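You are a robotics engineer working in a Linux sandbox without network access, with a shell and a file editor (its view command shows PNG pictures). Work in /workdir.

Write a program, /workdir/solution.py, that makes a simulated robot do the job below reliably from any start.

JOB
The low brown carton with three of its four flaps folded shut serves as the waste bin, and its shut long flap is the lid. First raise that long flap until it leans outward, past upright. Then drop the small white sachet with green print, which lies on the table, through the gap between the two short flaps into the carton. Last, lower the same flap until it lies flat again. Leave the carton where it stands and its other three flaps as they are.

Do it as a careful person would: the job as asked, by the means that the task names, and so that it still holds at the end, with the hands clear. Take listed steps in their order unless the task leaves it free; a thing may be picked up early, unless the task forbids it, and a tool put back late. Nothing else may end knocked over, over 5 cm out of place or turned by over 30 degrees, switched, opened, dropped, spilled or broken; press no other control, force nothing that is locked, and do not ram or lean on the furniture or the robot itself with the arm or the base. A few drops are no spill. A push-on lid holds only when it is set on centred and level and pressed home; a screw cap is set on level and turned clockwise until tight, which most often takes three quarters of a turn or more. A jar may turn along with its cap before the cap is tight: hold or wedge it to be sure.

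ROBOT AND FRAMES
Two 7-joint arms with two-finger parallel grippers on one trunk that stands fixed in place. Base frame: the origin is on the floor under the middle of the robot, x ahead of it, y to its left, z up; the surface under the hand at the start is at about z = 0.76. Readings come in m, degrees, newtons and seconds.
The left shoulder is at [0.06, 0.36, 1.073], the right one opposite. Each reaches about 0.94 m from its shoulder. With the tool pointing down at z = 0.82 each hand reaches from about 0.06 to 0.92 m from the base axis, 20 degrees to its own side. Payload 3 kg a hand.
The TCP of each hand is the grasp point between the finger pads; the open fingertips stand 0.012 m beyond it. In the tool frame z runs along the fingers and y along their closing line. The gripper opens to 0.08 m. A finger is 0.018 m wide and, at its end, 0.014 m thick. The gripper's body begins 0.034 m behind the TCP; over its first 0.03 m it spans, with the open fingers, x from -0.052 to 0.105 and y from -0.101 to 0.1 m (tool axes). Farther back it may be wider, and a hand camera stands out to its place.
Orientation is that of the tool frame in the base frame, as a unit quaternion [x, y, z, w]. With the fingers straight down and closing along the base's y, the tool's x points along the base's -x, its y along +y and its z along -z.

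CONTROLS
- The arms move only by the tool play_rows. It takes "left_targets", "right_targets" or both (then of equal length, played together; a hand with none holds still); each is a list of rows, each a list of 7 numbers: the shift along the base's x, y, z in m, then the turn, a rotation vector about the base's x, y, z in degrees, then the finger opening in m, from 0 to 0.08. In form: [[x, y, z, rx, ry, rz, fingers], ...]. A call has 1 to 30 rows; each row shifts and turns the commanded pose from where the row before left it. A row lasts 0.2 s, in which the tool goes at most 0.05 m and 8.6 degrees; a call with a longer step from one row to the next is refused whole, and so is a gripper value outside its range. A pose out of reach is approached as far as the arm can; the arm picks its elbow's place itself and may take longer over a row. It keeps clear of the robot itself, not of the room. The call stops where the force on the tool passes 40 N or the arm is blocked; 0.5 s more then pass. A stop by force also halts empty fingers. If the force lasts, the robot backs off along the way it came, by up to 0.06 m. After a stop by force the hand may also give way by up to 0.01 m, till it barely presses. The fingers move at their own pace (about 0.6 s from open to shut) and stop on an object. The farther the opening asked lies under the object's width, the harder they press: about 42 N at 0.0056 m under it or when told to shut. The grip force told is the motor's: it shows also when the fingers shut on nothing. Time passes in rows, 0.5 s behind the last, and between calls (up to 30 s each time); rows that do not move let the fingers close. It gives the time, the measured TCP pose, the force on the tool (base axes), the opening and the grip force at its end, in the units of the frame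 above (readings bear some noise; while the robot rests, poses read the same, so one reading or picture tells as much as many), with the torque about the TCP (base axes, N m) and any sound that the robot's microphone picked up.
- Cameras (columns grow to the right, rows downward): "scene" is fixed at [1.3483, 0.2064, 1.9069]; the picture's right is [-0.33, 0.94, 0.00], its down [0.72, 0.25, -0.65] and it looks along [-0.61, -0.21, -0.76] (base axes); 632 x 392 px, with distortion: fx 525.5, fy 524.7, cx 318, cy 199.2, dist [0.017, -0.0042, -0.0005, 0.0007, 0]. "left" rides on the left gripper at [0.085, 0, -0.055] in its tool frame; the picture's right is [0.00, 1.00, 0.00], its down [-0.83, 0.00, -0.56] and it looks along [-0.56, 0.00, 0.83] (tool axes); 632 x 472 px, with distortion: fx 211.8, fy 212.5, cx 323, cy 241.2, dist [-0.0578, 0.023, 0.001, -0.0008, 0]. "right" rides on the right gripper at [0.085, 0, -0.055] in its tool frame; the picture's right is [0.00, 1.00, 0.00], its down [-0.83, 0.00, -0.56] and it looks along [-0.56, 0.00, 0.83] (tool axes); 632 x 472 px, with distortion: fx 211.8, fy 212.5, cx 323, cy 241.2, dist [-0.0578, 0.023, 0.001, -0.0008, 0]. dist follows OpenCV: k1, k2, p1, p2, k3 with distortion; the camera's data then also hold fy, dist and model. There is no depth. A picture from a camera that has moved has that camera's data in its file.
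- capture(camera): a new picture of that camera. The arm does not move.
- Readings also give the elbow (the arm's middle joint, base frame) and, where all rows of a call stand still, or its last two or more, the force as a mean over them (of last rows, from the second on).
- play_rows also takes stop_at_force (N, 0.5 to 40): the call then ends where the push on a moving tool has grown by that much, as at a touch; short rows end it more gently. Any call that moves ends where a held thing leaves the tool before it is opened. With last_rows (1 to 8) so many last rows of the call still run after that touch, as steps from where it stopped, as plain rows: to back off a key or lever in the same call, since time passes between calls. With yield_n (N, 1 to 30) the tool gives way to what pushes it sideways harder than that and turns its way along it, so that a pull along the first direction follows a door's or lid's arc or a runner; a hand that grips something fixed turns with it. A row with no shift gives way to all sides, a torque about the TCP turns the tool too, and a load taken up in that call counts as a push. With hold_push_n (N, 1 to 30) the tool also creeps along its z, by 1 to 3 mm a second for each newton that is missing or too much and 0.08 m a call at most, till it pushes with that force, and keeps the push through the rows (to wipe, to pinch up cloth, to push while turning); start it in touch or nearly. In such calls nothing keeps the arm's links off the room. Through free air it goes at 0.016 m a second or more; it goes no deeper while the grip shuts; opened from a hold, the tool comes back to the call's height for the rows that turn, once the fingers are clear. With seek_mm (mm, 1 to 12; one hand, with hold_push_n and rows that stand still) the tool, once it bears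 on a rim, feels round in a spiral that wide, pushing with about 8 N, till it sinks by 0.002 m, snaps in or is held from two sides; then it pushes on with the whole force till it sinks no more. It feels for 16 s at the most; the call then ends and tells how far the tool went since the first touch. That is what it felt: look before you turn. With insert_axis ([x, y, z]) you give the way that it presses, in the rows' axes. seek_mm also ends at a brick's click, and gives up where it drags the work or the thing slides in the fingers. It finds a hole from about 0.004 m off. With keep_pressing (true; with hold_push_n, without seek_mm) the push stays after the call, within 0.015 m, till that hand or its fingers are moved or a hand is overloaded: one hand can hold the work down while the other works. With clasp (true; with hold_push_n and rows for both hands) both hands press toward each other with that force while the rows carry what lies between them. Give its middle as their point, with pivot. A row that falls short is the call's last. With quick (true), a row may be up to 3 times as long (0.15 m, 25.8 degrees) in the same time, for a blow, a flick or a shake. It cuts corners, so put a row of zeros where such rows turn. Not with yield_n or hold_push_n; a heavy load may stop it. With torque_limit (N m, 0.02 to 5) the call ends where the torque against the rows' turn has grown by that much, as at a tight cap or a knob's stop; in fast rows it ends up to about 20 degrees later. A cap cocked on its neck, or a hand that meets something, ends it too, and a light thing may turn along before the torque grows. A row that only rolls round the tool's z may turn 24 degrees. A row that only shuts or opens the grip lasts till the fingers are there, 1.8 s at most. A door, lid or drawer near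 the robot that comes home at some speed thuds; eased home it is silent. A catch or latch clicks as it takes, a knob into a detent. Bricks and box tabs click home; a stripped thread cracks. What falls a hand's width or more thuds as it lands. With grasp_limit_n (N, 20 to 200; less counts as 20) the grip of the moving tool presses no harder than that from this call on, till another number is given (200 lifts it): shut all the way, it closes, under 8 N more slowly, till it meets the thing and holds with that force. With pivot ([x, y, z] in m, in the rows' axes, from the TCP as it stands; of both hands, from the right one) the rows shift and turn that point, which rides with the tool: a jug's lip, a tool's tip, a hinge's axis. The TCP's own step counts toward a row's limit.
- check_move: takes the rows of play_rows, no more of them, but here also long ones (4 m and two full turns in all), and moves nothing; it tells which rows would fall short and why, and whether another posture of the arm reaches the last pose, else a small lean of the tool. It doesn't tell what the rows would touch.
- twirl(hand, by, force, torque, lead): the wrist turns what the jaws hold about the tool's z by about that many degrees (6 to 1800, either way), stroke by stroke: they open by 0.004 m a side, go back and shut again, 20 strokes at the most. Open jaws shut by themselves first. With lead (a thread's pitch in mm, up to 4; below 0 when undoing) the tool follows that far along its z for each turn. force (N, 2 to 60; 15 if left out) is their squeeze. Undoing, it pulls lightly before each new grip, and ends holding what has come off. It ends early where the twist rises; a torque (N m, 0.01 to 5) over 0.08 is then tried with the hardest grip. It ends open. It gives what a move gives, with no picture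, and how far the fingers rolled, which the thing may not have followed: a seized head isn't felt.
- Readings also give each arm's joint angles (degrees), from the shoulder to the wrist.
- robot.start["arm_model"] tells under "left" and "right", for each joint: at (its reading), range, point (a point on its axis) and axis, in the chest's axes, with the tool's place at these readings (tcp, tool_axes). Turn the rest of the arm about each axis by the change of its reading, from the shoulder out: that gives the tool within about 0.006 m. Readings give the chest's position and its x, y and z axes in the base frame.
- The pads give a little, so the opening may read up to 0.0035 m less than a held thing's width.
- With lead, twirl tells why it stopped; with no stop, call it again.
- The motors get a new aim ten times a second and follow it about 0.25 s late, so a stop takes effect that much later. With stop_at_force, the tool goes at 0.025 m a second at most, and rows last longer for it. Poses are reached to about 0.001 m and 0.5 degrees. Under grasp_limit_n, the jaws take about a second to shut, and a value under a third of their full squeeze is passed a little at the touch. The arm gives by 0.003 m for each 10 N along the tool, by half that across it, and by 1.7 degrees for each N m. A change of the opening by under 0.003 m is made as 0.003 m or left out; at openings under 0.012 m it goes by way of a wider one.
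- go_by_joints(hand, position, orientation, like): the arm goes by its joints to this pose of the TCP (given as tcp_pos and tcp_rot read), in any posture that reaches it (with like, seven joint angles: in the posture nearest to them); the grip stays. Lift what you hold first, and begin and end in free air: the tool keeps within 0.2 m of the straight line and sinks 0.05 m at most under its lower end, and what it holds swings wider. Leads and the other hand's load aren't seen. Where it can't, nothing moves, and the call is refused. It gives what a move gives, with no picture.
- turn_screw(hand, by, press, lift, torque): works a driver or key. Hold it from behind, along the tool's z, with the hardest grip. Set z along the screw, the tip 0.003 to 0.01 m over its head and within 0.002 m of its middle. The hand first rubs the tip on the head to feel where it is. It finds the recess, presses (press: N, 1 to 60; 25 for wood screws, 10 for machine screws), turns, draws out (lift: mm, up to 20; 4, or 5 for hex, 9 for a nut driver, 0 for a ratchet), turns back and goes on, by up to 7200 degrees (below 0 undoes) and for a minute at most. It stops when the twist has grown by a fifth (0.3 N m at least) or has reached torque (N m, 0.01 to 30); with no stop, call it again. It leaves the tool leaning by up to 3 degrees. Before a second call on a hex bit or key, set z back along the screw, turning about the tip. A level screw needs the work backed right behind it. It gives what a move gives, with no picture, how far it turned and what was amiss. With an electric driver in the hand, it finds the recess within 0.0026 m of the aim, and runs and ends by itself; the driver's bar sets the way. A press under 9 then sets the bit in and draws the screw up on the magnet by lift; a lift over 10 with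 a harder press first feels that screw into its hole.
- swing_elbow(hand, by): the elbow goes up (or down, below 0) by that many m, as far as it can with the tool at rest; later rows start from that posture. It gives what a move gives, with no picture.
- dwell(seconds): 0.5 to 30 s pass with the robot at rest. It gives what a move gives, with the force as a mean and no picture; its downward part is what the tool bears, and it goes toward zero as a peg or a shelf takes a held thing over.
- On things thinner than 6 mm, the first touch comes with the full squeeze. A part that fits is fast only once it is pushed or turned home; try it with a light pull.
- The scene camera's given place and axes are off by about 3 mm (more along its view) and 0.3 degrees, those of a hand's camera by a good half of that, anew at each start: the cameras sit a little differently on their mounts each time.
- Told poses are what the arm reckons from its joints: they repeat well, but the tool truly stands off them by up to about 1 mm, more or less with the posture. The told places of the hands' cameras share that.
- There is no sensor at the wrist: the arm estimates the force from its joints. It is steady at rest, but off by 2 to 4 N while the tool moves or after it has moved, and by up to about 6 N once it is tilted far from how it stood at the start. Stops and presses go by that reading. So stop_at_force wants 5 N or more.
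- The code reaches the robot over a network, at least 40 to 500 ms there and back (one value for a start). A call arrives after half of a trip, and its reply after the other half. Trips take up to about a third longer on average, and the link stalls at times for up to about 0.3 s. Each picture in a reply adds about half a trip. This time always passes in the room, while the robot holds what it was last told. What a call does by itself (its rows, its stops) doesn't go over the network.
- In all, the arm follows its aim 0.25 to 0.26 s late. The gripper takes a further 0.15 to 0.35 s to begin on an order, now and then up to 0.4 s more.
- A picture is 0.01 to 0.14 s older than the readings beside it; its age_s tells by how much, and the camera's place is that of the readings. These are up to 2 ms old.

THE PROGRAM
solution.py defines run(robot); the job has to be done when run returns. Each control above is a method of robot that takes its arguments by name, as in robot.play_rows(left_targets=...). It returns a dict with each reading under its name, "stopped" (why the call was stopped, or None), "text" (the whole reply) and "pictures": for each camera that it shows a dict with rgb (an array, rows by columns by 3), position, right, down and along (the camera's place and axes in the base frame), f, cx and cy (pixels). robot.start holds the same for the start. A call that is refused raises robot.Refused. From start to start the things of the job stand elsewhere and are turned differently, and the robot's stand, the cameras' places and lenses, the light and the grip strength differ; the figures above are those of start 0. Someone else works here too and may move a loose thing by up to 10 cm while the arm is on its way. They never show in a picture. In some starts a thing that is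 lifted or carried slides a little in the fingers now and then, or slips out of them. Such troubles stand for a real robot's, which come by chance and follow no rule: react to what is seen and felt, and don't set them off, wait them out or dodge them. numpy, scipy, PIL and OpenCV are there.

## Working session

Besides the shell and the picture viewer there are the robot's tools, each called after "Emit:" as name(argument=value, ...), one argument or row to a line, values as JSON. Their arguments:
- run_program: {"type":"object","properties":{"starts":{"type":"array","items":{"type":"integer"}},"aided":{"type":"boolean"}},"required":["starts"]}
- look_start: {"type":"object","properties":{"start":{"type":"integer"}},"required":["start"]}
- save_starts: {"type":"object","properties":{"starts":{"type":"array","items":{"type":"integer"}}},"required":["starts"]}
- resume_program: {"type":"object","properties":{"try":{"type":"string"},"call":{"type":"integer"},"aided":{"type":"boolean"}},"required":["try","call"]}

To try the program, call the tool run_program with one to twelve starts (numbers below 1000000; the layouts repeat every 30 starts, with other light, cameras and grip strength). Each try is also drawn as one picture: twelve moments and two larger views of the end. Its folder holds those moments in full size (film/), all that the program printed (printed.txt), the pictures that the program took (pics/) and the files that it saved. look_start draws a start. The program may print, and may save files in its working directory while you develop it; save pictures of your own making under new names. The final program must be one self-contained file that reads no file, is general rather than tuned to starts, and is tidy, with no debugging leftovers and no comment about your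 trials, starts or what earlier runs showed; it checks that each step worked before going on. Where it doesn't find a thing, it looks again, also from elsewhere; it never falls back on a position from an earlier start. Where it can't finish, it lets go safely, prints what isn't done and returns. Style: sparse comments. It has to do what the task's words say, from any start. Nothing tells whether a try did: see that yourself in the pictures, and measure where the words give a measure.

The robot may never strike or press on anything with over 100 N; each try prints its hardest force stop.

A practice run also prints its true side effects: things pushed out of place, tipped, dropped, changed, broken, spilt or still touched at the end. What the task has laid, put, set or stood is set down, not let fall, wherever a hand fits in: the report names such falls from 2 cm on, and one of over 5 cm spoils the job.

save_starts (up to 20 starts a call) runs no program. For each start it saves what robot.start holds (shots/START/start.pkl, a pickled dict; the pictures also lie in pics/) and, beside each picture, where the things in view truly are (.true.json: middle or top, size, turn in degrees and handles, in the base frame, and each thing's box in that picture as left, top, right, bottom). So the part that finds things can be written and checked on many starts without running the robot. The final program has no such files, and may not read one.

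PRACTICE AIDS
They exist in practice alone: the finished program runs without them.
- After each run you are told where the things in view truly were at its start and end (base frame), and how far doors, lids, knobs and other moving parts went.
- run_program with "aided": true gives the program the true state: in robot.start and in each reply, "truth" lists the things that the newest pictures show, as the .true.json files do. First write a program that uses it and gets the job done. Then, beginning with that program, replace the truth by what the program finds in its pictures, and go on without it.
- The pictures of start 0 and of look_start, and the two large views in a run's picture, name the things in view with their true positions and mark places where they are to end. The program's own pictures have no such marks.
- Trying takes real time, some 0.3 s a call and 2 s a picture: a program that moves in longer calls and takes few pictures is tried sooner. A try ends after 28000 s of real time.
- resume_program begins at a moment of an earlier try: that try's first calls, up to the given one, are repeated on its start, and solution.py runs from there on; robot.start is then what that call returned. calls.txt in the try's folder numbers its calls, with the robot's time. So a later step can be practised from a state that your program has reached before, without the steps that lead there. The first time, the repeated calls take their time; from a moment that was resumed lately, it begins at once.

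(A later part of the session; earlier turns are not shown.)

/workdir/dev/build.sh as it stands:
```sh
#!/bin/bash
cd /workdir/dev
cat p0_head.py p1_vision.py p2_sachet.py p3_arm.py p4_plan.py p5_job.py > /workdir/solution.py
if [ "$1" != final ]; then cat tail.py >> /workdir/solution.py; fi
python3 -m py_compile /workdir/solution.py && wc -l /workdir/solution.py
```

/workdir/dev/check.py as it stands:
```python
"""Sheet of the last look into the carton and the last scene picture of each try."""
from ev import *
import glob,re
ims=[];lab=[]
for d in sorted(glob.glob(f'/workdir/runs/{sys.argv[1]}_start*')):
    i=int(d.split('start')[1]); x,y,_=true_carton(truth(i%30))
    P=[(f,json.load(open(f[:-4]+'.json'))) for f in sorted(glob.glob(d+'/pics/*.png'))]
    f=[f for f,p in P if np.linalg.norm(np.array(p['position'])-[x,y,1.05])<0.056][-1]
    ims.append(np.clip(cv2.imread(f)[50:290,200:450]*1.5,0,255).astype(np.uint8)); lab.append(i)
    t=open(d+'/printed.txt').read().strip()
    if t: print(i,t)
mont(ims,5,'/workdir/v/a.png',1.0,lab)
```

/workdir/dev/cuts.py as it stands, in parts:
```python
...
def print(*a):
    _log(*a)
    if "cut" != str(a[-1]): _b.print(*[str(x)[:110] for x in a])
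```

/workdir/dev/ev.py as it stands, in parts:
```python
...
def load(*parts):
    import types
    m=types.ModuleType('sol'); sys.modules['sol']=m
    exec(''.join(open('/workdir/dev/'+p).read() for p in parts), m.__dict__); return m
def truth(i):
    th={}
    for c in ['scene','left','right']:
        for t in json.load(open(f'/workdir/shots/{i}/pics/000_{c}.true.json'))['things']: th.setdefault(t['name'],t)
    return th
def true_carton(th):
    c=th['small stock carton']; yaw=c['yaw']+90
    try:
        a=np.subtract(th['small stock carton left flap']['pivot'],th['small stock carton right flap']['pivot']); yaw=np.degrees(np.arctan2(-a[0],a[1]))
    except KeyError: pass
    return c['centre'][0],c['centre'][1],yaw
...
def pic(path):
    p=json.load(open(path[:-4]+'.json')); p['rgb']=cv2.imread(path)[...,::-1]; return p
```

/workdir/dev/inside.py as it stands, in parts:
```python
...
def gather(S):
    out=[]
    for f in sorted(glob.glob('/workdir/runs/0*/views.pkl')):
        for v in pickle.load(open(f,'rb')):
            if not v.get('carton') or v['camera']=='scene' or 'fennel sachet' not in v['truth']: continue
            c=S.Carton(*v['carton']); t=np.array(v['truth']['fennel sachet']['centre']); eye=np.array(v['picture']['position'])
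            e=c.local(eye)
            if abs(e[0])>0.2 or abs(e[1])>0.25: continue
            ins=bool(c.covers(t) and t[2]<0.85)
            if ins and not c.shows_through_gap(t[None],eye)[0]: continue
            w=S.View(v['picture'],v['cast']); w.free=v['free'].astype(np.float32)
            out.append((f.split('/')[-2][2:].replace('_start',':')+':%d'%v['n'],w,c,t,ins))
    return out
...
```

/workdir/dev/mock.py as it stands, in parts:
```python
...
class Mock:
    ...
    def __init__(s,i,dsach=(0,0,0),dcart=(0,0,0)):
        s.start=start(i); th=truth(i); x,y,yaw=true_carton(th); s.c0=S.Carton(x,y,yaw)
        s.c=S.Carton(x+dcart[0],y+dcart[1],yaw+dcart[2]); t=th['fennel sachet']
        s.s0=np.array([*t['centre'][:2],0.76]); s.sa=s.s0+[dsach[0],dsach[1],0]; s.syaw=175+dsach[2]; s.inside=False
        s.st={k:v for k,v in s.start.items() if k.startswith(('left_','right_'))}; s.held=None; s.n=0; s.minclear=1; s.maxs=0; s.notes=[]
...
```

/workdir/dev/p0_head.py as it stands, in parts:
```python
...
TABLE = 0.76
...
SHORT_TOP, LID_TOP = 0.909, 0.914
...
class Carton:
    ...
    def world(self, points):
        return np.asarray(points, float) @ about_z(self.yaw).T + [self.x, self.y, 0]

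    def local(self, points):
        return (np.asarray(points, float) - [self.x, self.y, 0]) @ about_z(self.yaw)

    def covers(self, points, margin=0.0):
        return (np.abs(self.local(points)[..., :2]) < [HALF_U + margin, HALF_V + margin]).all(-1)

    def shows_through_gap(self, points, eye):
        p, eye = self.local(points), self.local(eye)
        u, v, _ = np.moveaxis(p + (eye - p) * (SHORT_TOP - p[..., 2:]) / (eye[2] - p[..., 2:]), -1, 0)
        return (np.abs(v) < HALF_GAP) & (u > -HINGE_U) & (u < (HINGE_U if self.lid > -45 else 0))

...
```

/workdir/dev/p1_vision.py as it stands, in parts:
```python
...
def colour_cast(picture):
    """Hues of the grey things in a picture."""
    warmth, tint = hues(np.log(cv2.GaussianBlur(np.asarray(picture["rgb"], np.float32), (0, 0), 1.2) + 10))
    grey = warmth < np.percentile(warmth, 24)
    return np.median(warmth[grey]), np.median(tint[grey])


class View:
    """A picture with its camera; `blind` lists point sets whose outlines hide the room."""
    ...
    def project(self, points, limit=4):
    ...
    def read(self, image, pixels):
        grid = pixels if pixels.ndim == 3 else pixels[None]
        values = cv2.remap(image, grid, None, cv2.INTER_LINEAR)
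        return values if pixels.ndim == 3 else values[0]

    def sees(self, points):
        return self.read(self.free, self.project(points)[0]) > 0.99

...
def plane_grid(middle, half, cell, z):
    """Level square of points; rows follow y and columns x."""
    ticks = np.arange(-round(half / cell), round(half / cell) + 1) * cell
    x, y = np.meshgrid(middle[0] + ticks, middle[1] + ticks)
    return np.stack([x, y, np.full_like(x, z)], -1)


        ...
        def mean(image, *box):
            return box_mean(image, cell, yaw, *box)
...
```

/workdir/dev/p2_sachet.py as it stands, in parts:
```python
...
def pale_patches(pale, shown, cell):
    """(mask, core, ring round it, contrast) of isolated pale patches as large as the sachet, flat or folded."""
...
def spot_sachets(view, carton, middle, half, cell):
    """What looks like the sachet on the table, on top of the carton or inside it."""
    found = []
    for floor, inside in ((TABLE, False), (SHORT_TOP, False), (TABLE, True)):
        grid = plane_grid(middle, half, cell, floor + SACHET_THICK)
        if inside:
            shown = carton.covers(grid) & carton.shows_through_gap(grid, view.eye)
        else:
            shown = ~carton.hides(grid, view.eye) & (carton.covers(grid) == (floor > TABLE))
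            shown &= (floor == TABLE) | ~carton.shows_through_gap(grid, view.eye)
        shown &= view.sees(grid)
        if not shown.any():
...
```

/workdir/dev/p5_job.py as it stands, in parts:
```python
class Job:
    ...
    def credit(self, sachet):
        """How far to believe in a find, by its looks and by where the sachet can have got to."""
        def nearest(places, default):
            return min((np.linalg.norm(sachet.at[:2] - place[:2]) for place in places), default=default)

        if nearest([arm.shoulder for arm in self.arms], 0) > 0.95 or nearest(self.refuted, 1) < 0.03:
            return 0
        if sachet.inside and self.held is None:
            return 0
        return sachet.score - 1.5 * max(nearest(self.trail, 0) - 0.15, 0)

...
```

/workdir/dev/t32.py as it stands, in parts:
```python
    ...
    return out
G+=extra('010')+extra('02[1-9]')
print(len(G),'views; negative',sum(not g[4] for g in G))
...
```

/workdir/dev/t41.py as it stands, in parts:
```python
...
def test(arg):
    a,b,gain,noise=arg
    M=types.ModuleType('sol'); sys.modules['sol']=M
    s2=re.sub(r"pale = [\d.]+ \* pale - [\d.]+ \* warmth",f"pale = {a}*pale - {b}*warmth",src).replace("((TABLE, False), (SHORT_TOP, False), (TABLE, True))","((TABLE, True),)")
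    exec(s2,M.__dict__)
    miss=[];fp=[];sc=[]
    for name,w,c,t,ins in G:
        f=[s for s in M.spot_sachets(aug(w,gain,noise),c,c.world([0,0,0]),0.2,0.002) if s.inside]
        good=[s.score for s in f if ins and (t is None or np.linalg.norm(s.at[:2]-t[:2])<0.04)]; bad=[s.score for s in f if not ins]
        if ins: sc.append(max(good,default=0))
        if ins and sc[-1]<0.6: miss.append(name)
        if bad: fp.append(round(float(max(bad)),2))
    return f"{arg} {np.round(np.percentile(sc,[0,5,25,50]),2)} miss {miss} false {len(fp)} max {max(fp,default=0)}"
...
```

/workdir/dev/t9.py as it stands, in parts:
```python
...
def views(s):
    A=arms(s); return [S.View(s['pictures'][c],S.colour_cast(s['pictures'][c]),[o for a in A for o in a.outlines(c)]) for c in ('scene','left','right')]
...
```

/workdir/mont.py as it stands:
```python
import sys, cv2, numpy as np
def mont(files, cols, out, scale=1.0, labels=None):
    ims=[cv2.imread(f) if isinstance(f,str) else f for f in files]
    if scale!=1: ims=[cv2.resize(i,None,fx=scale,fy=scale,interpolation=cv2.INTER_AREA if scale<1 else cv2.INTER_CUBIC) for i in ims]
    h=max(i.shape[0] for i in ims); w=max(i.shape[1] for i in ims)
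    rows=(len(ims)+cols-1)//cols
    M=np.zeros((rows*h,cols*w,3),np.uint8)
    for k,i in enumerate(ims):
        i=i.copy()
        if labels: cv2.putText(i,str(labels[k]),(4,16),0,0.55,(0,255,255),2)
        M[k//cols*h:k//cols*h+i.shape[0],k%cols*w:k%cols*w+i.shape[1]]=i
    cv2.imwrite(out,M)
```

```bash
cd /workdir/dev; cat > t42.py <<'E'
from ev import *
S=load('p0_head.py','p1_vision.py','p2_sachet.py')
d='/workdir/runs/037_start12028/pics/'
c=S.Carton(*true_carton(truth(28)),35.0)
for n in ('055_right','075_right','058_right'):
    view=S.View(pic(d+n+'.png'),S.colour_cast(pic(d+'000_right.png')))
    cell=0.002
    grid=S.plane_grid(c.world([0,0,0]),0.25,cell,0.765); shown=c.covers(grid)&c.shows_through_gap(grid,view.eye)&view.sees(grid); px=view.project(grid)[0]
    pale,warmth,tint=(view.read(im,px) for im in (view.log[...,2],view.warmth,view.tint)); pale=0.4*pale-2.1*warmth
    print(n,c.local(view.eye).round(2))
    for mask,core,ring,contrast in S.pale_patches(pale,shown,cell):
        centre,size,yaw=cv2.minAreaRect(grid[mask][:,:2].astype(np.float32)); size=np.sort(size)[::-1]+cell
        print('  ',c.local(np.array([*centre,0.76])).round(3),size.round(3),'fill %.2f con %.2f warm %.2f ring %.2f tint %.3f'%(mask.sum()*cell**2/size.prod(),contrast,np.median(warmth[core]),np.median(warmth[ring]),tint[core].mean()))
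    print([ (round(float(s.score),2),s.inside) for s in S.spot_sachets(view,c,c.world([0,0,0]),0.35,0.002) if s.inside])
E
python3 t42.py; grep -n "def covers" -A8 p*.py; grep -n "def shows_through_gap" -A12 p*.py; sed -n 1,50p p0_head.py
```

```text
055_right [-0.   -0.05  1.05]
   [0.12  0.113 0.76 ] [0.038 0.036] fill 0.69 con 0.40 warm 0.16 ring 0.40 tint 0.032
   [0.121 0.114 0.76 ] [0.036 0.034] fill 0.70 con 0.42 warm 0.15 ring 0.40 tint 0.032
   [0.122 0.112 0.76 ] [0.032 0.032] fill 0.68 con 0.43 warm 0.15 ring 0.39 tint 0.030
[(0.55, True), (0.57, True), (0.57, True)]
075_right [ 0.1  -0.3   1.15]
   [0.074 0.103 0.76 ] [0.088 0.012] fill 0.78 con 0.08 warm 0.43 ring 0.45 tint 0.037
   [0.121 0.138 0.76 ] [0.049 0.024] fill 0.51 con 0.37 warm 0.20 ring 0.46 tint 0.049
[(0.61, True)]
058_right [-0.19 -0.36  1.28]
   [-0.048  0.092  0.76 ] [0.093 0.044] fill 0.63 con 0.09 warm 0.42 ring 0.46 tint 0.036
   [0.121 0.115 0.76 ] [0.046 0.034] fill 0.69 con 0.27 warm 0.25 ring 0.46 tint 0.037
   [-0.055  0.085  0.76 ] [0.064 0.03 ] fill 0.50 con 0.07 warm 0.41 ring 0.44 tint 0.040
   [0.123 0.117 0.76 ] [0.038 0.03 ] fill 0.66 con 0.31 warm 0.22 ring 0.43 tint 0.035
   [0.125 0.117 0.76 ] [0.03  0.026] fill 0.64 con 0.29 warm 0.20 ring 0.39 tint 0.044
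[(0.32, True), (0.42, True), (0.5, True)]
p0_head.py:61:    def covers(self, points, margin=0.0):
p0_head.py-62-        return (np.abs(self.local(points)[..., :2]) < [HALF_U + margin, HALF_V + margin]).all(-1)
p0_head.py-63-
p0_head.py-64-    def shows_through_gap(self, points, eye):
p0_head.py-65-        p, eye = self.local(points), self.local(eye)
p0_head.py-66-        u, v, _ = np.moveaxis(p + (eye - p) * (SHORT_TOP - p[..., 2:]) / (eye[2] - p[..., 2:]), -1, 0)
p0_head.py-67-        return (np.abs(v) < HALF_GAP) & (u > -HINGE_U) & (u < (HINGE_U if self.lid > -45 else 0))
p0_head.py-68-
p0_head.py-69-    def boxes(self):
p0_head.py:64:    def shows_through_gap(self, points, eye):
p0_head.py-65-        p, eye = self.local(points), self.local(eye)
p0_head.py-66-        u, v, _ = np.moveaxis(p + (eye - p) * (SHORT_TOP - p[..., 2:]) / (eye[2] - p[..., 2:]), -1, 0)
p0_head.py-67-        return (np.abs(v) < HALF_GAP) & (u > -HINGE_U) & (u < (HINGE_U if self.lid > -45 else 0))
p0_head.py-68-
p0_head.py-69-    def boxes(self):
p0_head.py-70-        """Body and long flaps as (middle, axes, half sizes) in the carton's frame."""
p0_head.py-71-        found = [(np.array([0, 0, (TABLE + SHORT_TOP) / 2]), np.eye(3),
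p0_head.py-72-                  np.array([HALF_U, HALF_V, (SHORT_TOP - TABLE) / 2]))]
p0_head.py-73-        for angle, side in ((self.lid, 1), (LOOSE_FLAP, -1)):
p0_head.py-74-            along = on_flap(angle, 1.0, side=side) - on_flap(angle, 0.0, side=side)
p0_head.py-75-            axes = np.array([along, [0, 1, 0], np.cross(along, [0, 1, 0])])
p0_head.py-76-            found.append((on_flap(angle, FLAP / 2, side=side), axes,
"""Raise the carton's lid flap, drop the sachet through the gap, lower the flap again."""
from dataclasses import dataclass, replace

import cv2
import numpy as np
from scipy.optimize import minimize
from scipy.spatial.transform import Rotation

TABLE = 0.76

# Carton frame: u runs toward the lid's hinge, v along it, z is the height above the floor.
HALF_U, HALF_V, HALF_GAP, HALF_FLAP = 0.139, 0.189, 0.05, 0.187
HINGE_U, HINGE_Z, FLAP, CARD = 0.137, 0.912, 0.137, 0.004
SHORT_TOP, LID_TOP = 0.909, 0.914
SHUT, LEANING, RAISED, LOOSE_FLAP = -90.0, 15.0, 35.0, 60.0  # degrees outward from upright

SACHET_SIZE, SACHET_THICK = (0.06, 0.047), 0.005


class Trouble(Exception):
    """A step did not go as planned."""


def about_z(degrees):
    c, s = np.cos(np.radians(degrees)), np.sin(np.radians(degrees))
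    return np.array([[c, -s, 0], [s, c, 0], [0, 0, 1]])


def unit(v):
    return v / np.maximum(np.linalg.norm(v, axis=-1, keepdims=True), 1e-9)


def wrap(degrees, middle=0.0):
    return (degrees - middle + 180) % 360 - 180 + middle


def lattice(*axes):
    return np.stack(np.meshgrid(*axes, indexing="ij"), -1).reshape(-1, len(axes))


def on_flap(angle, r, v=0.0, out=0.0, side=1):
    """Point of a long flap, r from its hinge and `out` off its middle plane to the outside."""
    c, s = np.cos(np.radians(angle)), np.sin(np.radians(angle))
    parts = side * (HINGE_U + r * s + out * c), v, HINGE_Z + r * c - out * s
    return np.stack(np.broadcast_arrays(*parts), -1)


@dataclass(frozen=True)
class Carton:
    x: float
```

```bash
cd /workdir/dev; sed -i "s/G+=extra('010')+extra('02\[1-9\]')/G+=extra('010')+extra('02[1-9]')+extra('03[67]')/" t32.py; timeout 550 python3 t41.py "[(0.4,2.1)]" 2>&1 | cut -c1-500
```

```text
270 views; negative 146
240 112
(0.4, 2.1, 1, 0) [0.   0.71 1.04 1.2 ] miss ['1:88:72', '12007:051', '12028:050', '12028:052', '12028:055'] false 2 max 0.13
(0.4, 2.1, 0.7, 2) [0.   0.69 0.89 1.01] miss ['1:88:72', '0:9045:46', '12007:051', '12028:050', '12028:052'] false 1 max 0.22
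(0.4, 2.1, 1.4, 2) [0.   0.73 1.18 1.38] miss ['1:88:72', '12028:050', '12028:052'] false 11 max 0.27
```

```bash
cd /workdir/runs/037_start12007; ls pics/*.png | sed 's/pics.//;s/.png//' | tr '\n' ' '; echo; sed -n 30,53p calls.txt | tr '\n' ';'
```

```text
000_left 000_right 000_scene 004_scene 005_right 006_left 009_right 010_scene 018_scene 019_right 020_left 023_left 024_scene 026_left 027_scene 029_left 041_left 042_scene 046_left 051_right 054_right 056_right 057_scene 066_scene 067_right 068_left 
30 62.8 s play_rows;31 65.3 s play_rows;32 65.4 s capture;33 65.7 s capture;34 72.2 s play_rows;35 73.9 s play_rows;36 74.0 s capture;37 76.2 s play_rows;38 80.1 s play_rows;39 83.8 s play_rows;40 84.0 s capture;41 85.5 s play_rows;42 85.6 s capture;43 88.3 s play_rows;44 88.5 s capture;45 88.8 s capture;46 94.6 s play_rows;47 100.5 s play_rows;48 105.3 s play_rows;49 107.2 s play_rows;50 109.5 s play_rows;51 109.7 s capture;52 110.0 s capture;53 110.2 s capture;
```

```bash
cd /workdir/dev; cat > t43.py <<'E'
from ev import *
import glob,types
from multiprocessing import Pool
cv2.setNumThreads(1)
src=''.join(open('/workdir/dev/'+p).read() for p in ('p0_head.py','p1_vision.py','p2_sachet.py'))
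S=types.ModuleType('sol'); sys.modules['sol']=S
exec(src.replace("((TABLE, False), (SHORT_TOP, False), (TABLE, True))","((TABLE, True),)"),S.__dict__)
def one(f):
    out=[]
    for v in pickle.load(open(f,'rb')):
        if not v.get('carton') or 'fennel sachet' not in v['truth']: continue
        c=S.Carton(*v['carton']); t=np.array(v['truth']['fennel sachet']['centre'])
        if c.covers(t,0.02): continue
        w=S.View(v['picture'],v['cast']); w.free=v['free'].astype(np.float32)
        for cell in (0.002,0.003):
            s=max((s.score for s in S.spot_sachets(w,c,c.world([0,0,0]),0.26,cell)),default=0)
            out.append((round(float(s),2),f.split('/')[-2],v['n'],v['camera'],cell))
    return out
F=sorted(glob.glob('/workdir/runs/0*/views.pkl')); print(len(F))
with Pool(2) as P: R=sorted(sum(P.map(one,F),[]),reverse=True)
print(len(R)); print(*R[:12],sep='\n')
E
timeout 570 python3 t43.py
```

```text
55
2114
(0.22, '027_start9020', 14, 'right', 0.003)
(0.13, '035_start9077', 7, 'left', 0.002)
(0.0, '035_start9082', 38, 'left', 0.003)
(0.0, '035_start9082', 38, 'left', 0.002)
(0.0, '035_start9082', 37, 'right', 0.003)
(0.0, '035_start9082', 37, 'right', 0.002)
(0.0, '035_start9082', 36, 'scene', 0.003)
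(0.0, '035_start9082', 36, 'scene', 0.002)
(0.0, '035_start9082', 32, 'left', 0.003)
(0.0, '035_start9082', 32, 'left', 0.002)
(0.0, '035_start9082', 31, 'right', 0.003)
(0.0, '035_start9082', 31, 'right', 0.002)
```

```bash
cd /workdir/dev; python3 - <<'E'
s=open('p5_job.py').read()
old="""        if sachet.inside and self.held is None:
            return 0
"""
new="""        if sachet.inside:
            return 0 if self.held is None else sachet.score + 0.15  # dim, but nothing else in there is pale
"""
assert old in s
open('p5_job.py','w').write(s.replace(old,new))
E
./build.sh final; diff final_v3.py ../solution.py; cp ../solution.py final_v4.py; md5sum ../solution.py; python3 -m pyflakes ../solution.py 2>&1 | head; wc -l ../solution.py
```

```text
1102 /workdir/solution.py
869,870c869,870
<         if sachet.inside and self.held is None:
<             return 0
---
>         if sachet.inside:
>             return 0 if self.held is None else sachet.score + 0.15  # dim, but nothing else in there is pale
115753265cec9d59367d369621035d2d  ../solution.py
python3.13: No module named pyflakes
1102 ../solution.py
```

Emit:
run_program(
  starts=[15006,15008,15010,15011,15012,15013,15024,15026,15027,15029],
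)

```text
start 15006: the program ran to its end; ended at 98 s after 51 calls; force stops 0; side effects: none; picture: runs/038_start15006/film.png
truly, at the start (base frame, m): small stock carton back flap middle [0.657, -0.014, 0.912], turned to -90.0 degrees (shut -90.0, open 60.0); fennel sachet middle [0.801, 0.142, 0.763]; small stock carton middle [0.588, -0.009, 0.833], turned -94.0 degrees; small stock carton right flap middle [0.58, -0.127, 0.907], turned to -90.0 degrees (shut -90.0, open 60.0); small stock carton front flap middle [0.393, 0.004, 0.946], turned to 60.0 degrees (shut -90.0, open 60.0); small stock carton left flap middle [0.596, 0.109, 0.907], turned to -90.0 degrees (shut -90.0, open 60.0)
truly, at the end (base frame, m): small stock carton back flap middle [0.657, -0.014, 0.912], turned to -90.0 degrees (shut -90.0, open 60.0); small stock carton middle [0.588, -0.009, 0.833], turned -94.0 degrees
truly, parts that move: small stock carton back flap turns from -90 (shut) to 60 (open) degrees: -90 at the start, -90 to 36.9 on the way, -90 at the end; small stock carton right flap turns from -90 (shut) to 60 (open) degrees: -90 at the start, -90 to -90 on the way, -90 at the end; small stock carton front flap turns from -90 (shut) to 60 (open) degrees: 60 at the start, 60 to 60 on the way, 60 at the end; small stock carton left flap turns from -90 (shut) to 60 (open) degrees: -90 at the start, -90 to -90 on the way, -90 at the end

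start 15008: the program ran to its end; ended at 119 s after 55 calls; force stops 0; side effects: none; picture: runs/038_start15008/film.png
truly, at the start (base frame, m): small stock carton back flap middle [0.541, -0.073, 0.912], turned to -90.0 degrees (shut -90.0, open 60.0); fennel sachet middle [0.751, 0.142, 0.763]; small stock carton middle [0.472, -0.072, 0.833], turned -91.0 degrees; small stock carton left flap middle [0.474, 0.046, 0.907], turned to -90.0 degrees (shut -90.0, open 60.0); small stock carton right flap middle [0.47, -0.19, 0.907], turned to -90.0 degrees (shut -90.0, open 60.0); thin parcel tape roll middle [0.5, 0.25, 0.778], turned -90.0 degrees; small kraft card middle [0.704, 0.479, 0.852], turned -90.0 degrees
truly, at the end (base frame, m): small stock carton back flap middle [0.541, -0.073, 0.912], turned to -90.0 degrees (shut -90.0, open 60.0); small stock carton middle [0.472, -0.072, 0.833], turned -91.0 degrees; small stock carton right flap middle [0.47, -0.19, 0.907], turned to -90.0 degrees (shut -90.0, open 60.0)
truly, parts that move: small stock carton back flap turns from -90 (shut) to 60 (open) degrees: -90 at the start, -90 to 36.1 on the way, -90 at the end; small stock carton left flap turns from -90 (shut) to 60 (open) degrees: -90 at the start, -90 to -90 on the way, -90 at the end; small stock carton right flap turns from -90 (shut) to 60 (open) degrees: -90 at the start, -90 to -90 on the way, -90 at the end; small stock carton front flap turns from -90 (shut) to 60 (open) degrees: 60 at the start, 60 to 60 on the way, 60 at the end

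start 15010: the program ran to its end; ended at 113 s after 51 calls; force stops 0; side effects: none; picture: runs/038_start15010/film.png
truly, at the start (base frame, m): small stock carton back flap middle [0.597, -0.091, 0.912], turned to -90.0 degrees (shut -90.0, open 60.0); fennel sachet middle [0.801, 0.142, 0.763]; small stock carton middle [0.528, -0.089, 0.833], turned -92.0 degrees; small stock carton right flap middle [0.524, -0.208, 0.907], turned to -90.0 degrees (shut -90.0, open 60.0); small stock carton left flap middle [0.532, 0.029, 0.907], turned to -90.0 degrees (shut -90.0, open 60.0); small stock carton front flap middle [0.332, -0.083, 0.946], turned to 60.0 degrees (shut -90.0, open 60.0)
truly, at the end (base frame, m): small stock carton back flap middle [0.597, -0.091, 0.912], turned to -90.0 degrees (shut -90.0, open 60.0); small stock carton middle [0.528, -0.089, 0.833], turned -92.0 degrees; small stock carton right flap middle [0.524, -0.208, 0.907], turned to -90.0 degrees (shut -90.0, open 60.0); small stock carton front flap middle [0.332, -0.083, 0.946], turned to 60.0 degrees (shut -90.0, open 60.0)
truly, parts that move: small stock carton back flap turns from -90 (shut) to 60 (open) degrees: -90 at the start, -90 to 37 on the way, -90 at the end; small stock carton right flap turns from -90 (shut) to 60 (open) degrees: -90 at the start, -90 to -90 on the way, -90 at the end; small stock carton left flap turns from -90 (shut) to 60 (open) degrees: -90 at the start, -90 to -90 on the way, -90 at the end; small stock carton front flap turns from -90 (shut) to 60 (open) degrees: 60 at the start, 60 to 60 on the way, 60 at the end

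start 15011: the program ran to its end; ended at 100 s after 52 calls; force stops 0; side effects: none; picture: runs/038_start15011/film.png
truly, at the start (base frame, m): small stock carton back flap middle [0.594, -0.143, 0.912], turned to -90.0 degrees (shut -90.0, open 60.0); fennel sachet middle [0.801, 0.142, 0.763]; small stock carton middle [0.525, -0.139, 0.833], turned -93.0 degrees; small stock carton right flap middle [0.519, -0.257, 0.907], turned to -90.0 degrees (shut -90.0, open 60.0); small stock carton left flap middle [0.531, -0.021, 0.907], turned to -90.0 degrees (shut -90.0, open 60.0); small stock carton front flap middle [0.329, -0.129, 0.946], turned to 60.0 degrees (shut -90.0, open 60.0)
truly, at the end (base frame, m): small stock carton back flap middle [0.594, -0.143, 0.912], turned to -90.0 degrees (shut -90.0, open 60.0); small stock carton middle [0.525, -0.139, 0.833], turned -93.0 degrees; small stock carton right flap middle [0.519, -0.257, 0.907], turned to -90.0 degrees (shut -90.0, open 60.0); small stock carton front flap middle [0.329, -0.129, 0.946], turned to 60.0 degrees (shut -90.0, open 60.0)
truly, parts that move: small stock carton back flap turns from -90 (shut) to 60 (open) degrees: -90 at the start, -90 to 36 on the way, -90 at the end; small stock carton right flap turns from -90 (shut) to 60 (open) degrees: -90 at the start, -90 to -90 on the way, -90 at the end; small stock carton left flap turns from -90 (shut) to 60 (open) degrees: -90 at the start, -90 to -90 on the way, -90 at the end; small stock carton front flap turns from -90 (shut) to 60 (open) degrees: 60 at the start, 60 to 60 on the way, 60 at the end

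start 15012: the program ran to its end; ended at 100 s after 52 calls; force stops 0; side effects: none; picture: runs/038_start15012/film.png
truly, at the start (base frame, m): small stock carton back flap middle [0.537, -0.119, 0.912], turned to -90.0 degrees (shut -90.0, open 60.0); fennel sachet middle [0.701, 0.142, 0.763]; small stock carton middle [0.468, -0.115, 0.833], turned -93.0 degrees; small stock carton right flap middle [0.461, -0.233, 0.907], turned to -90.0 degrees (shut -90.0, open 60.0); small stock carton left flap middle [0.475, 0.003, 0.907], turned to -90.0 degrees (shut -90.0, open 60.0); narrow foam corner middle [0.714, -0.457, 0.822], turned 146.0 degrees; small kraft card middle [0.654, 0.478, 0.852], turned -90.0 degrees
truly, at the end (base frame, m): small stock carton back flap middle [0.537, -0.119, 0.912], turned to -90.0 degrees (shut -90.0, open 60.0); small stock carton middle [0.468, -0.115, 0.833], turned -93.0 degrees; small stock carton right flap middle [0.461, -0.233, 0.907], turned to -90.0 degrees (shut -90.0, open 60.0); small kraft card middle [0.654, 0.478, 0.852], turned -90.0 degrees; small stock carton front flap middle [0.272, -0.104, 0.946], turned to 60.0 degrees (shut -90.0, open 60.0)
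truly, parts that move: small stock carton back flap turns from -90 (shut) to 60 (open) degrees: -90 at the start, -90 to 36 on the way, -90 at the end; small stock carton right flap turns from -90 (shut) to 60 (open) degrees: -90 at the start, -90 to -90 on the way, -90 at the end; small stock carton left flap turns from -90 (shut) to 60 (open) degrees: -90 at the start, -90 to -90 on the way, -90 at the end; small stock carton front flap turns from -90 (shut) to 60 (open) degrees: 60 at the start, 60 to 60 on the way, 60 at the end

start 15013: the program ran to its end; ended at 115 s after 52 calls; force stops 0; side effects: none; picture: runs/038_start15013/film.png
truly, at the start (base frame, m): small stock carton back flap middle [0.516, -0.095, 0.912], turned to -90.0 degrees (shut -90.0, open 60.0); fennel sachet middle [0.701, 0.142, 0.763]; small stock carton middle [0.447, -0.102, 0.833], turned -84.0 degrees; small stock carton right flap middle [0.459, -0.22, 0.907], turned to -90.0 degrees (shut -90.0, open 60.0); small stock carton left flap middle [0.435, 0.016, 0.907], turned to -90.0 degrees (shut -90.0, open 60.0); narrow foam corner middle [0.714, -0.456, 0.822], turned 146.0 degrees
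truly, at the end (base frame, m): small stock carton back flap middle [0.516, -0.095, 0.912], turned to -90.0 degrees (shut -90.0, open 60.0); small stock carton middle [0.447, -0.102, 0.833], turned -84.0 degrees; small stock carton right flap middle [0.459, -0.22, 0.907], turned to -90.0 degrees (shut -90.0, open 60.0); small stock carton front flap middle [0.252, -0.122, 0.946], turned to 60.0 degrees (shut -90.0, open 60.0); small kraft card middle [0.654, 0.479, 0.852], turned -90.0 degrees
truly, parts that move: small stock carton back flap turns from -90 (shut) to 60 (open) degrees: -90 at the start, -90 to 35.6 on the way, -90 at the end; small stock carton right flap turns from -90 (shut) to 60 (open) degrees: -90 at the start, -90 to -90 on the way, -90 at the end; small stock carton left flap turns from -90 (shut) to 60 (open) degrees: -90 at the start, -90 to -90 on the way, -90 at the end; small stock carton front flap turns from -90 (shut) to 60 (open) degrees: 60 at the start, 60 to 60 on the way, 60 at the end

start 15024: the program ran to its end; ended at 119 s after 52 calls; force stops 0; side effects: none; picture: runs/038_start15024/film.png
truly, at the start (base frame, m): small stock carton back flap middle [0.559, -0.112, 0.912], turned to -90.0 degrees (shut -90.0, open 60.0); fennel sachet middle [0.751, 0.192, 0.763]; small stock carton middle [0.49, -0.115, 0.833], turned -88.0 degrees; small stock carton right flap middle [0.494, -0.233, 0.907], turned to -90.0 degrees (shut -90.0, open 60.0); small stock carton left flap middle [0.486, 0.003, 0.907], turned to -90.0 degrees (shut -90.0, open 60.0); small stock carton front flap middle [0.294, -0.122, 0.946], turned to 60.0 degrees (shut -90.0, open 60.0); narrow foam corner middle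 [0.764, -0.406, 0.822], turned 146.0 degrees
truly, at the end (base frame, m): small stock carton back flap middle [0.559, -0.112, 0.912], turned to -90.0 degrees (shut -90.0, open 60.0); small stock carton middle [0.49, -0.115, 0.833], turned -88.0 degrees; small stock carton right flap middle [0.494, -0.233, 0.907], turned to -90.0 degrees (shut -90.0, open 60.0); small stock carton front flap middle [0.294, -0.122, 0.946], turned to 60.0 degrees (shut -90.0, open 60.0)
truly, parts that move: small stock carton back flap turns from -90 (shut) to 60 (open) degrees: -90 at the start, -90 to 36.5 on the way, -90 at the end; small stock carton right flap turns from -90 (shut) to 60 (open) degrees: -90 at the start, -90 to -90 on the way, -90 at the end; small stock carton left flap turns from -90 (shut) to 60 (open) degrees: -90 at the start, -90 to -90 on the way, -90 at the end; small stock carton front flap turns from -90 (shut) to 60 (open) degrees: 60 at the start, 60 to 60 on the way, 60 at the end

start 15026: the program ran to its end; ended at 105 s after 52 calls; force stops 0; side effects: none; picture: runs/038_start15026/film.png
truly, at the start (base frame, m): small stock carton back flap middle [0.539, -0.128, 0.912], turned to -90.0 degrees (shut -90.0, open 60.0); fennel sachet middle [0.701, 0.142, 0.763]; small stock carton middle [0.47, -0.126, 0.833], turned -92.0 degrees; small stock carton right flap middle [0.466, -0.244, 0.907], turned to -90.0 degrees (shut -90.0, open 60.0); small stock carton left flap middle [0.474, -0.008, 0.907], turned to -90.0 degrees (shut -90.0, open 60.0); narrow foam corner middle [0.714, -0.456, 0.822], turned 146.0 degrees; thin parcel tape roll middle [0.45, 0.25, 0.778], turned -90.0 degrees; small stock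 carton front flap middle [0.274, -0.12, 0.946], turned to 60.0 degrees (shut -90.0, open 60.0)
truly, at the end (base frame, m): small stock carton back flap middle [0.539, -0.128, 0.912], turned to -90.0 degrees (shut -90.0, open 60.0); small stock carton middle [0.47, -0.126, 0.833], turned -92.0 degrees; small stock carton right flap middle [0.466, -0.244, 0.907], turned to -90.0 degrees (shut -90.0, open 60.0); small stock carton front flap middle [0.274, -0.12, 0.946], turned to 60.0 degrees (shut -90.0, open 60.0); small kraft card middle [0.654, 0.479, 0.852], turned -90.0 degrees
truly, parts that move: small stock carton back flap turns from -90 (shut) to 60 (open) degrees: -90 at the start, -90 to 36.5 on the way, -90 at the end; small stock carton right flap turns from -90 (shut) to 60 (open) degrees: -90 at the start, -90 to -90 on the way, -90 at the end; small stock carton left flap turns from -90 (shut) to 60 (open) degrees: -90 at the start, -90 to -90 on the way, -90 at the end; small stock carton front flap turns from -90 (shut) to 60 (open) degrees: 60 at the start, 60 to 60 on the way, 60 at the end

start 15027: the program ran to its end; ended at 107 s after 50 calls; force stops 0; side effects: none; picture: runs/038_start15027/film.png
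truly, at the start (base frame, m): small stock carton back flap middle [0.659, -0.026, 0.912], turned to -90.0 degrees (shut -90.0, open 60.0); fennel sachet middle [0.801, 0.192, 0.763]; small stock carton middle [0.59, -0.029, 0.833], turned -87.0 degrees; small stock carton front flap middle [0.394, -0.039, 0.946], turned to 60.0 degrees (shut -90.0, open 60.0); small stock carton right flap middle [0.596, -0.147, 0.907], turned to -90.0 degrees (shut -90.0, open 60.0); small stock carton left flap middle [0.584, 0.089, 0.907], turned to -90.0 degrees (shut -90.0, open 60.0)
truly, at the end (base frame, m): small stock carton back flap middle [0.659, -0.026, 0.912], turned to -90.0 degrees (shut -90.0, open 60.0); small stock carton middle [0.59, -0.029, 0.833], turned -87.0 degrees
truly, parts that move: small stock carton back flap turns from -90 (shut) to 60 (open) degrees: -90 at the start, -90 to 36.5 on the way, -90 at the end; small stock carton front flap turns from -90 (shut) to 60 (open) degrees: 60 at the start, 60 to 60 on the way, 60 at the end; small stock carton right flap turns from -90 (shut) to 60 (open) degrees: -90 at the start, -90 to -90 on the way, -90 at the end; small stock carton left flap turns from -90 (shut) to 60 (open) degrees: -90 at the start, -90 to -90 on the way, -90 at the end

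start 15029: the program ran to its end; ended at 116 s after 51 calls; force stops 0; side effects: none; picture: runs/038_start15029/film.png
truly, at the start (base frame, m): small stock carton back flap middle [0.66, 0.01, 0.912], turned to -90.0 degrees (shut -90.0, open 60.0); fennel sachet middle [0.801, 0.192, 0.763]; small stock carton middle [0.591, 0.014, 0.833], turned -94.0 degrees; small stock carton right flap middle [0.583, -0.104, 0.907], turned to -90.0 degrees (shut -90.0, open 60.0); small stock carton left flap middle [0.599, 0.132, 0.907], turned to -90.0 degrees (shut -90.0, open 60.0); small stock carton front flap middle [0.396, 0.027, 0.946], turned to 60.0 degrees (shut -90.0, open 60.0); thin parcel tape roll middle [0.55, 0.3, 0.778], turned -90.0 degrees
truly, at the end (base frame, m): small stock carton back flap middle [0.66, 0.01, 0.912], turned to -90.0 degrees (shut -90.0, open 60.0); small stock carton middle [0.591, 0.014, 0.833], turned -94.0 degrees
truly, parts that move: small stock carton back flap turns from -90 (shut) to 60 (open) degrees: -90 at the start, -90 to 37 on the way, -90 at the end; small stock carton right flap turns from -90 (shut) to 60 (open) degrees: -90 at the start, -90 to -90 on the way, -90 at the end; small stock carton left flap turns from -90 (shut) to 60 (open) degrees: -90 at the start, -90 to -90 on the way, -90 at the end; small stock carton front flap turns from -90 (shut) to 60 (open) degrees: 60 at the start, 60 to 60 on the way, 60 at the end
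```

```bash
cd /workdir/dev; python3 check.py 038; cat ../runs/038_*/printed.txt | head
```

```text
(no output)
```

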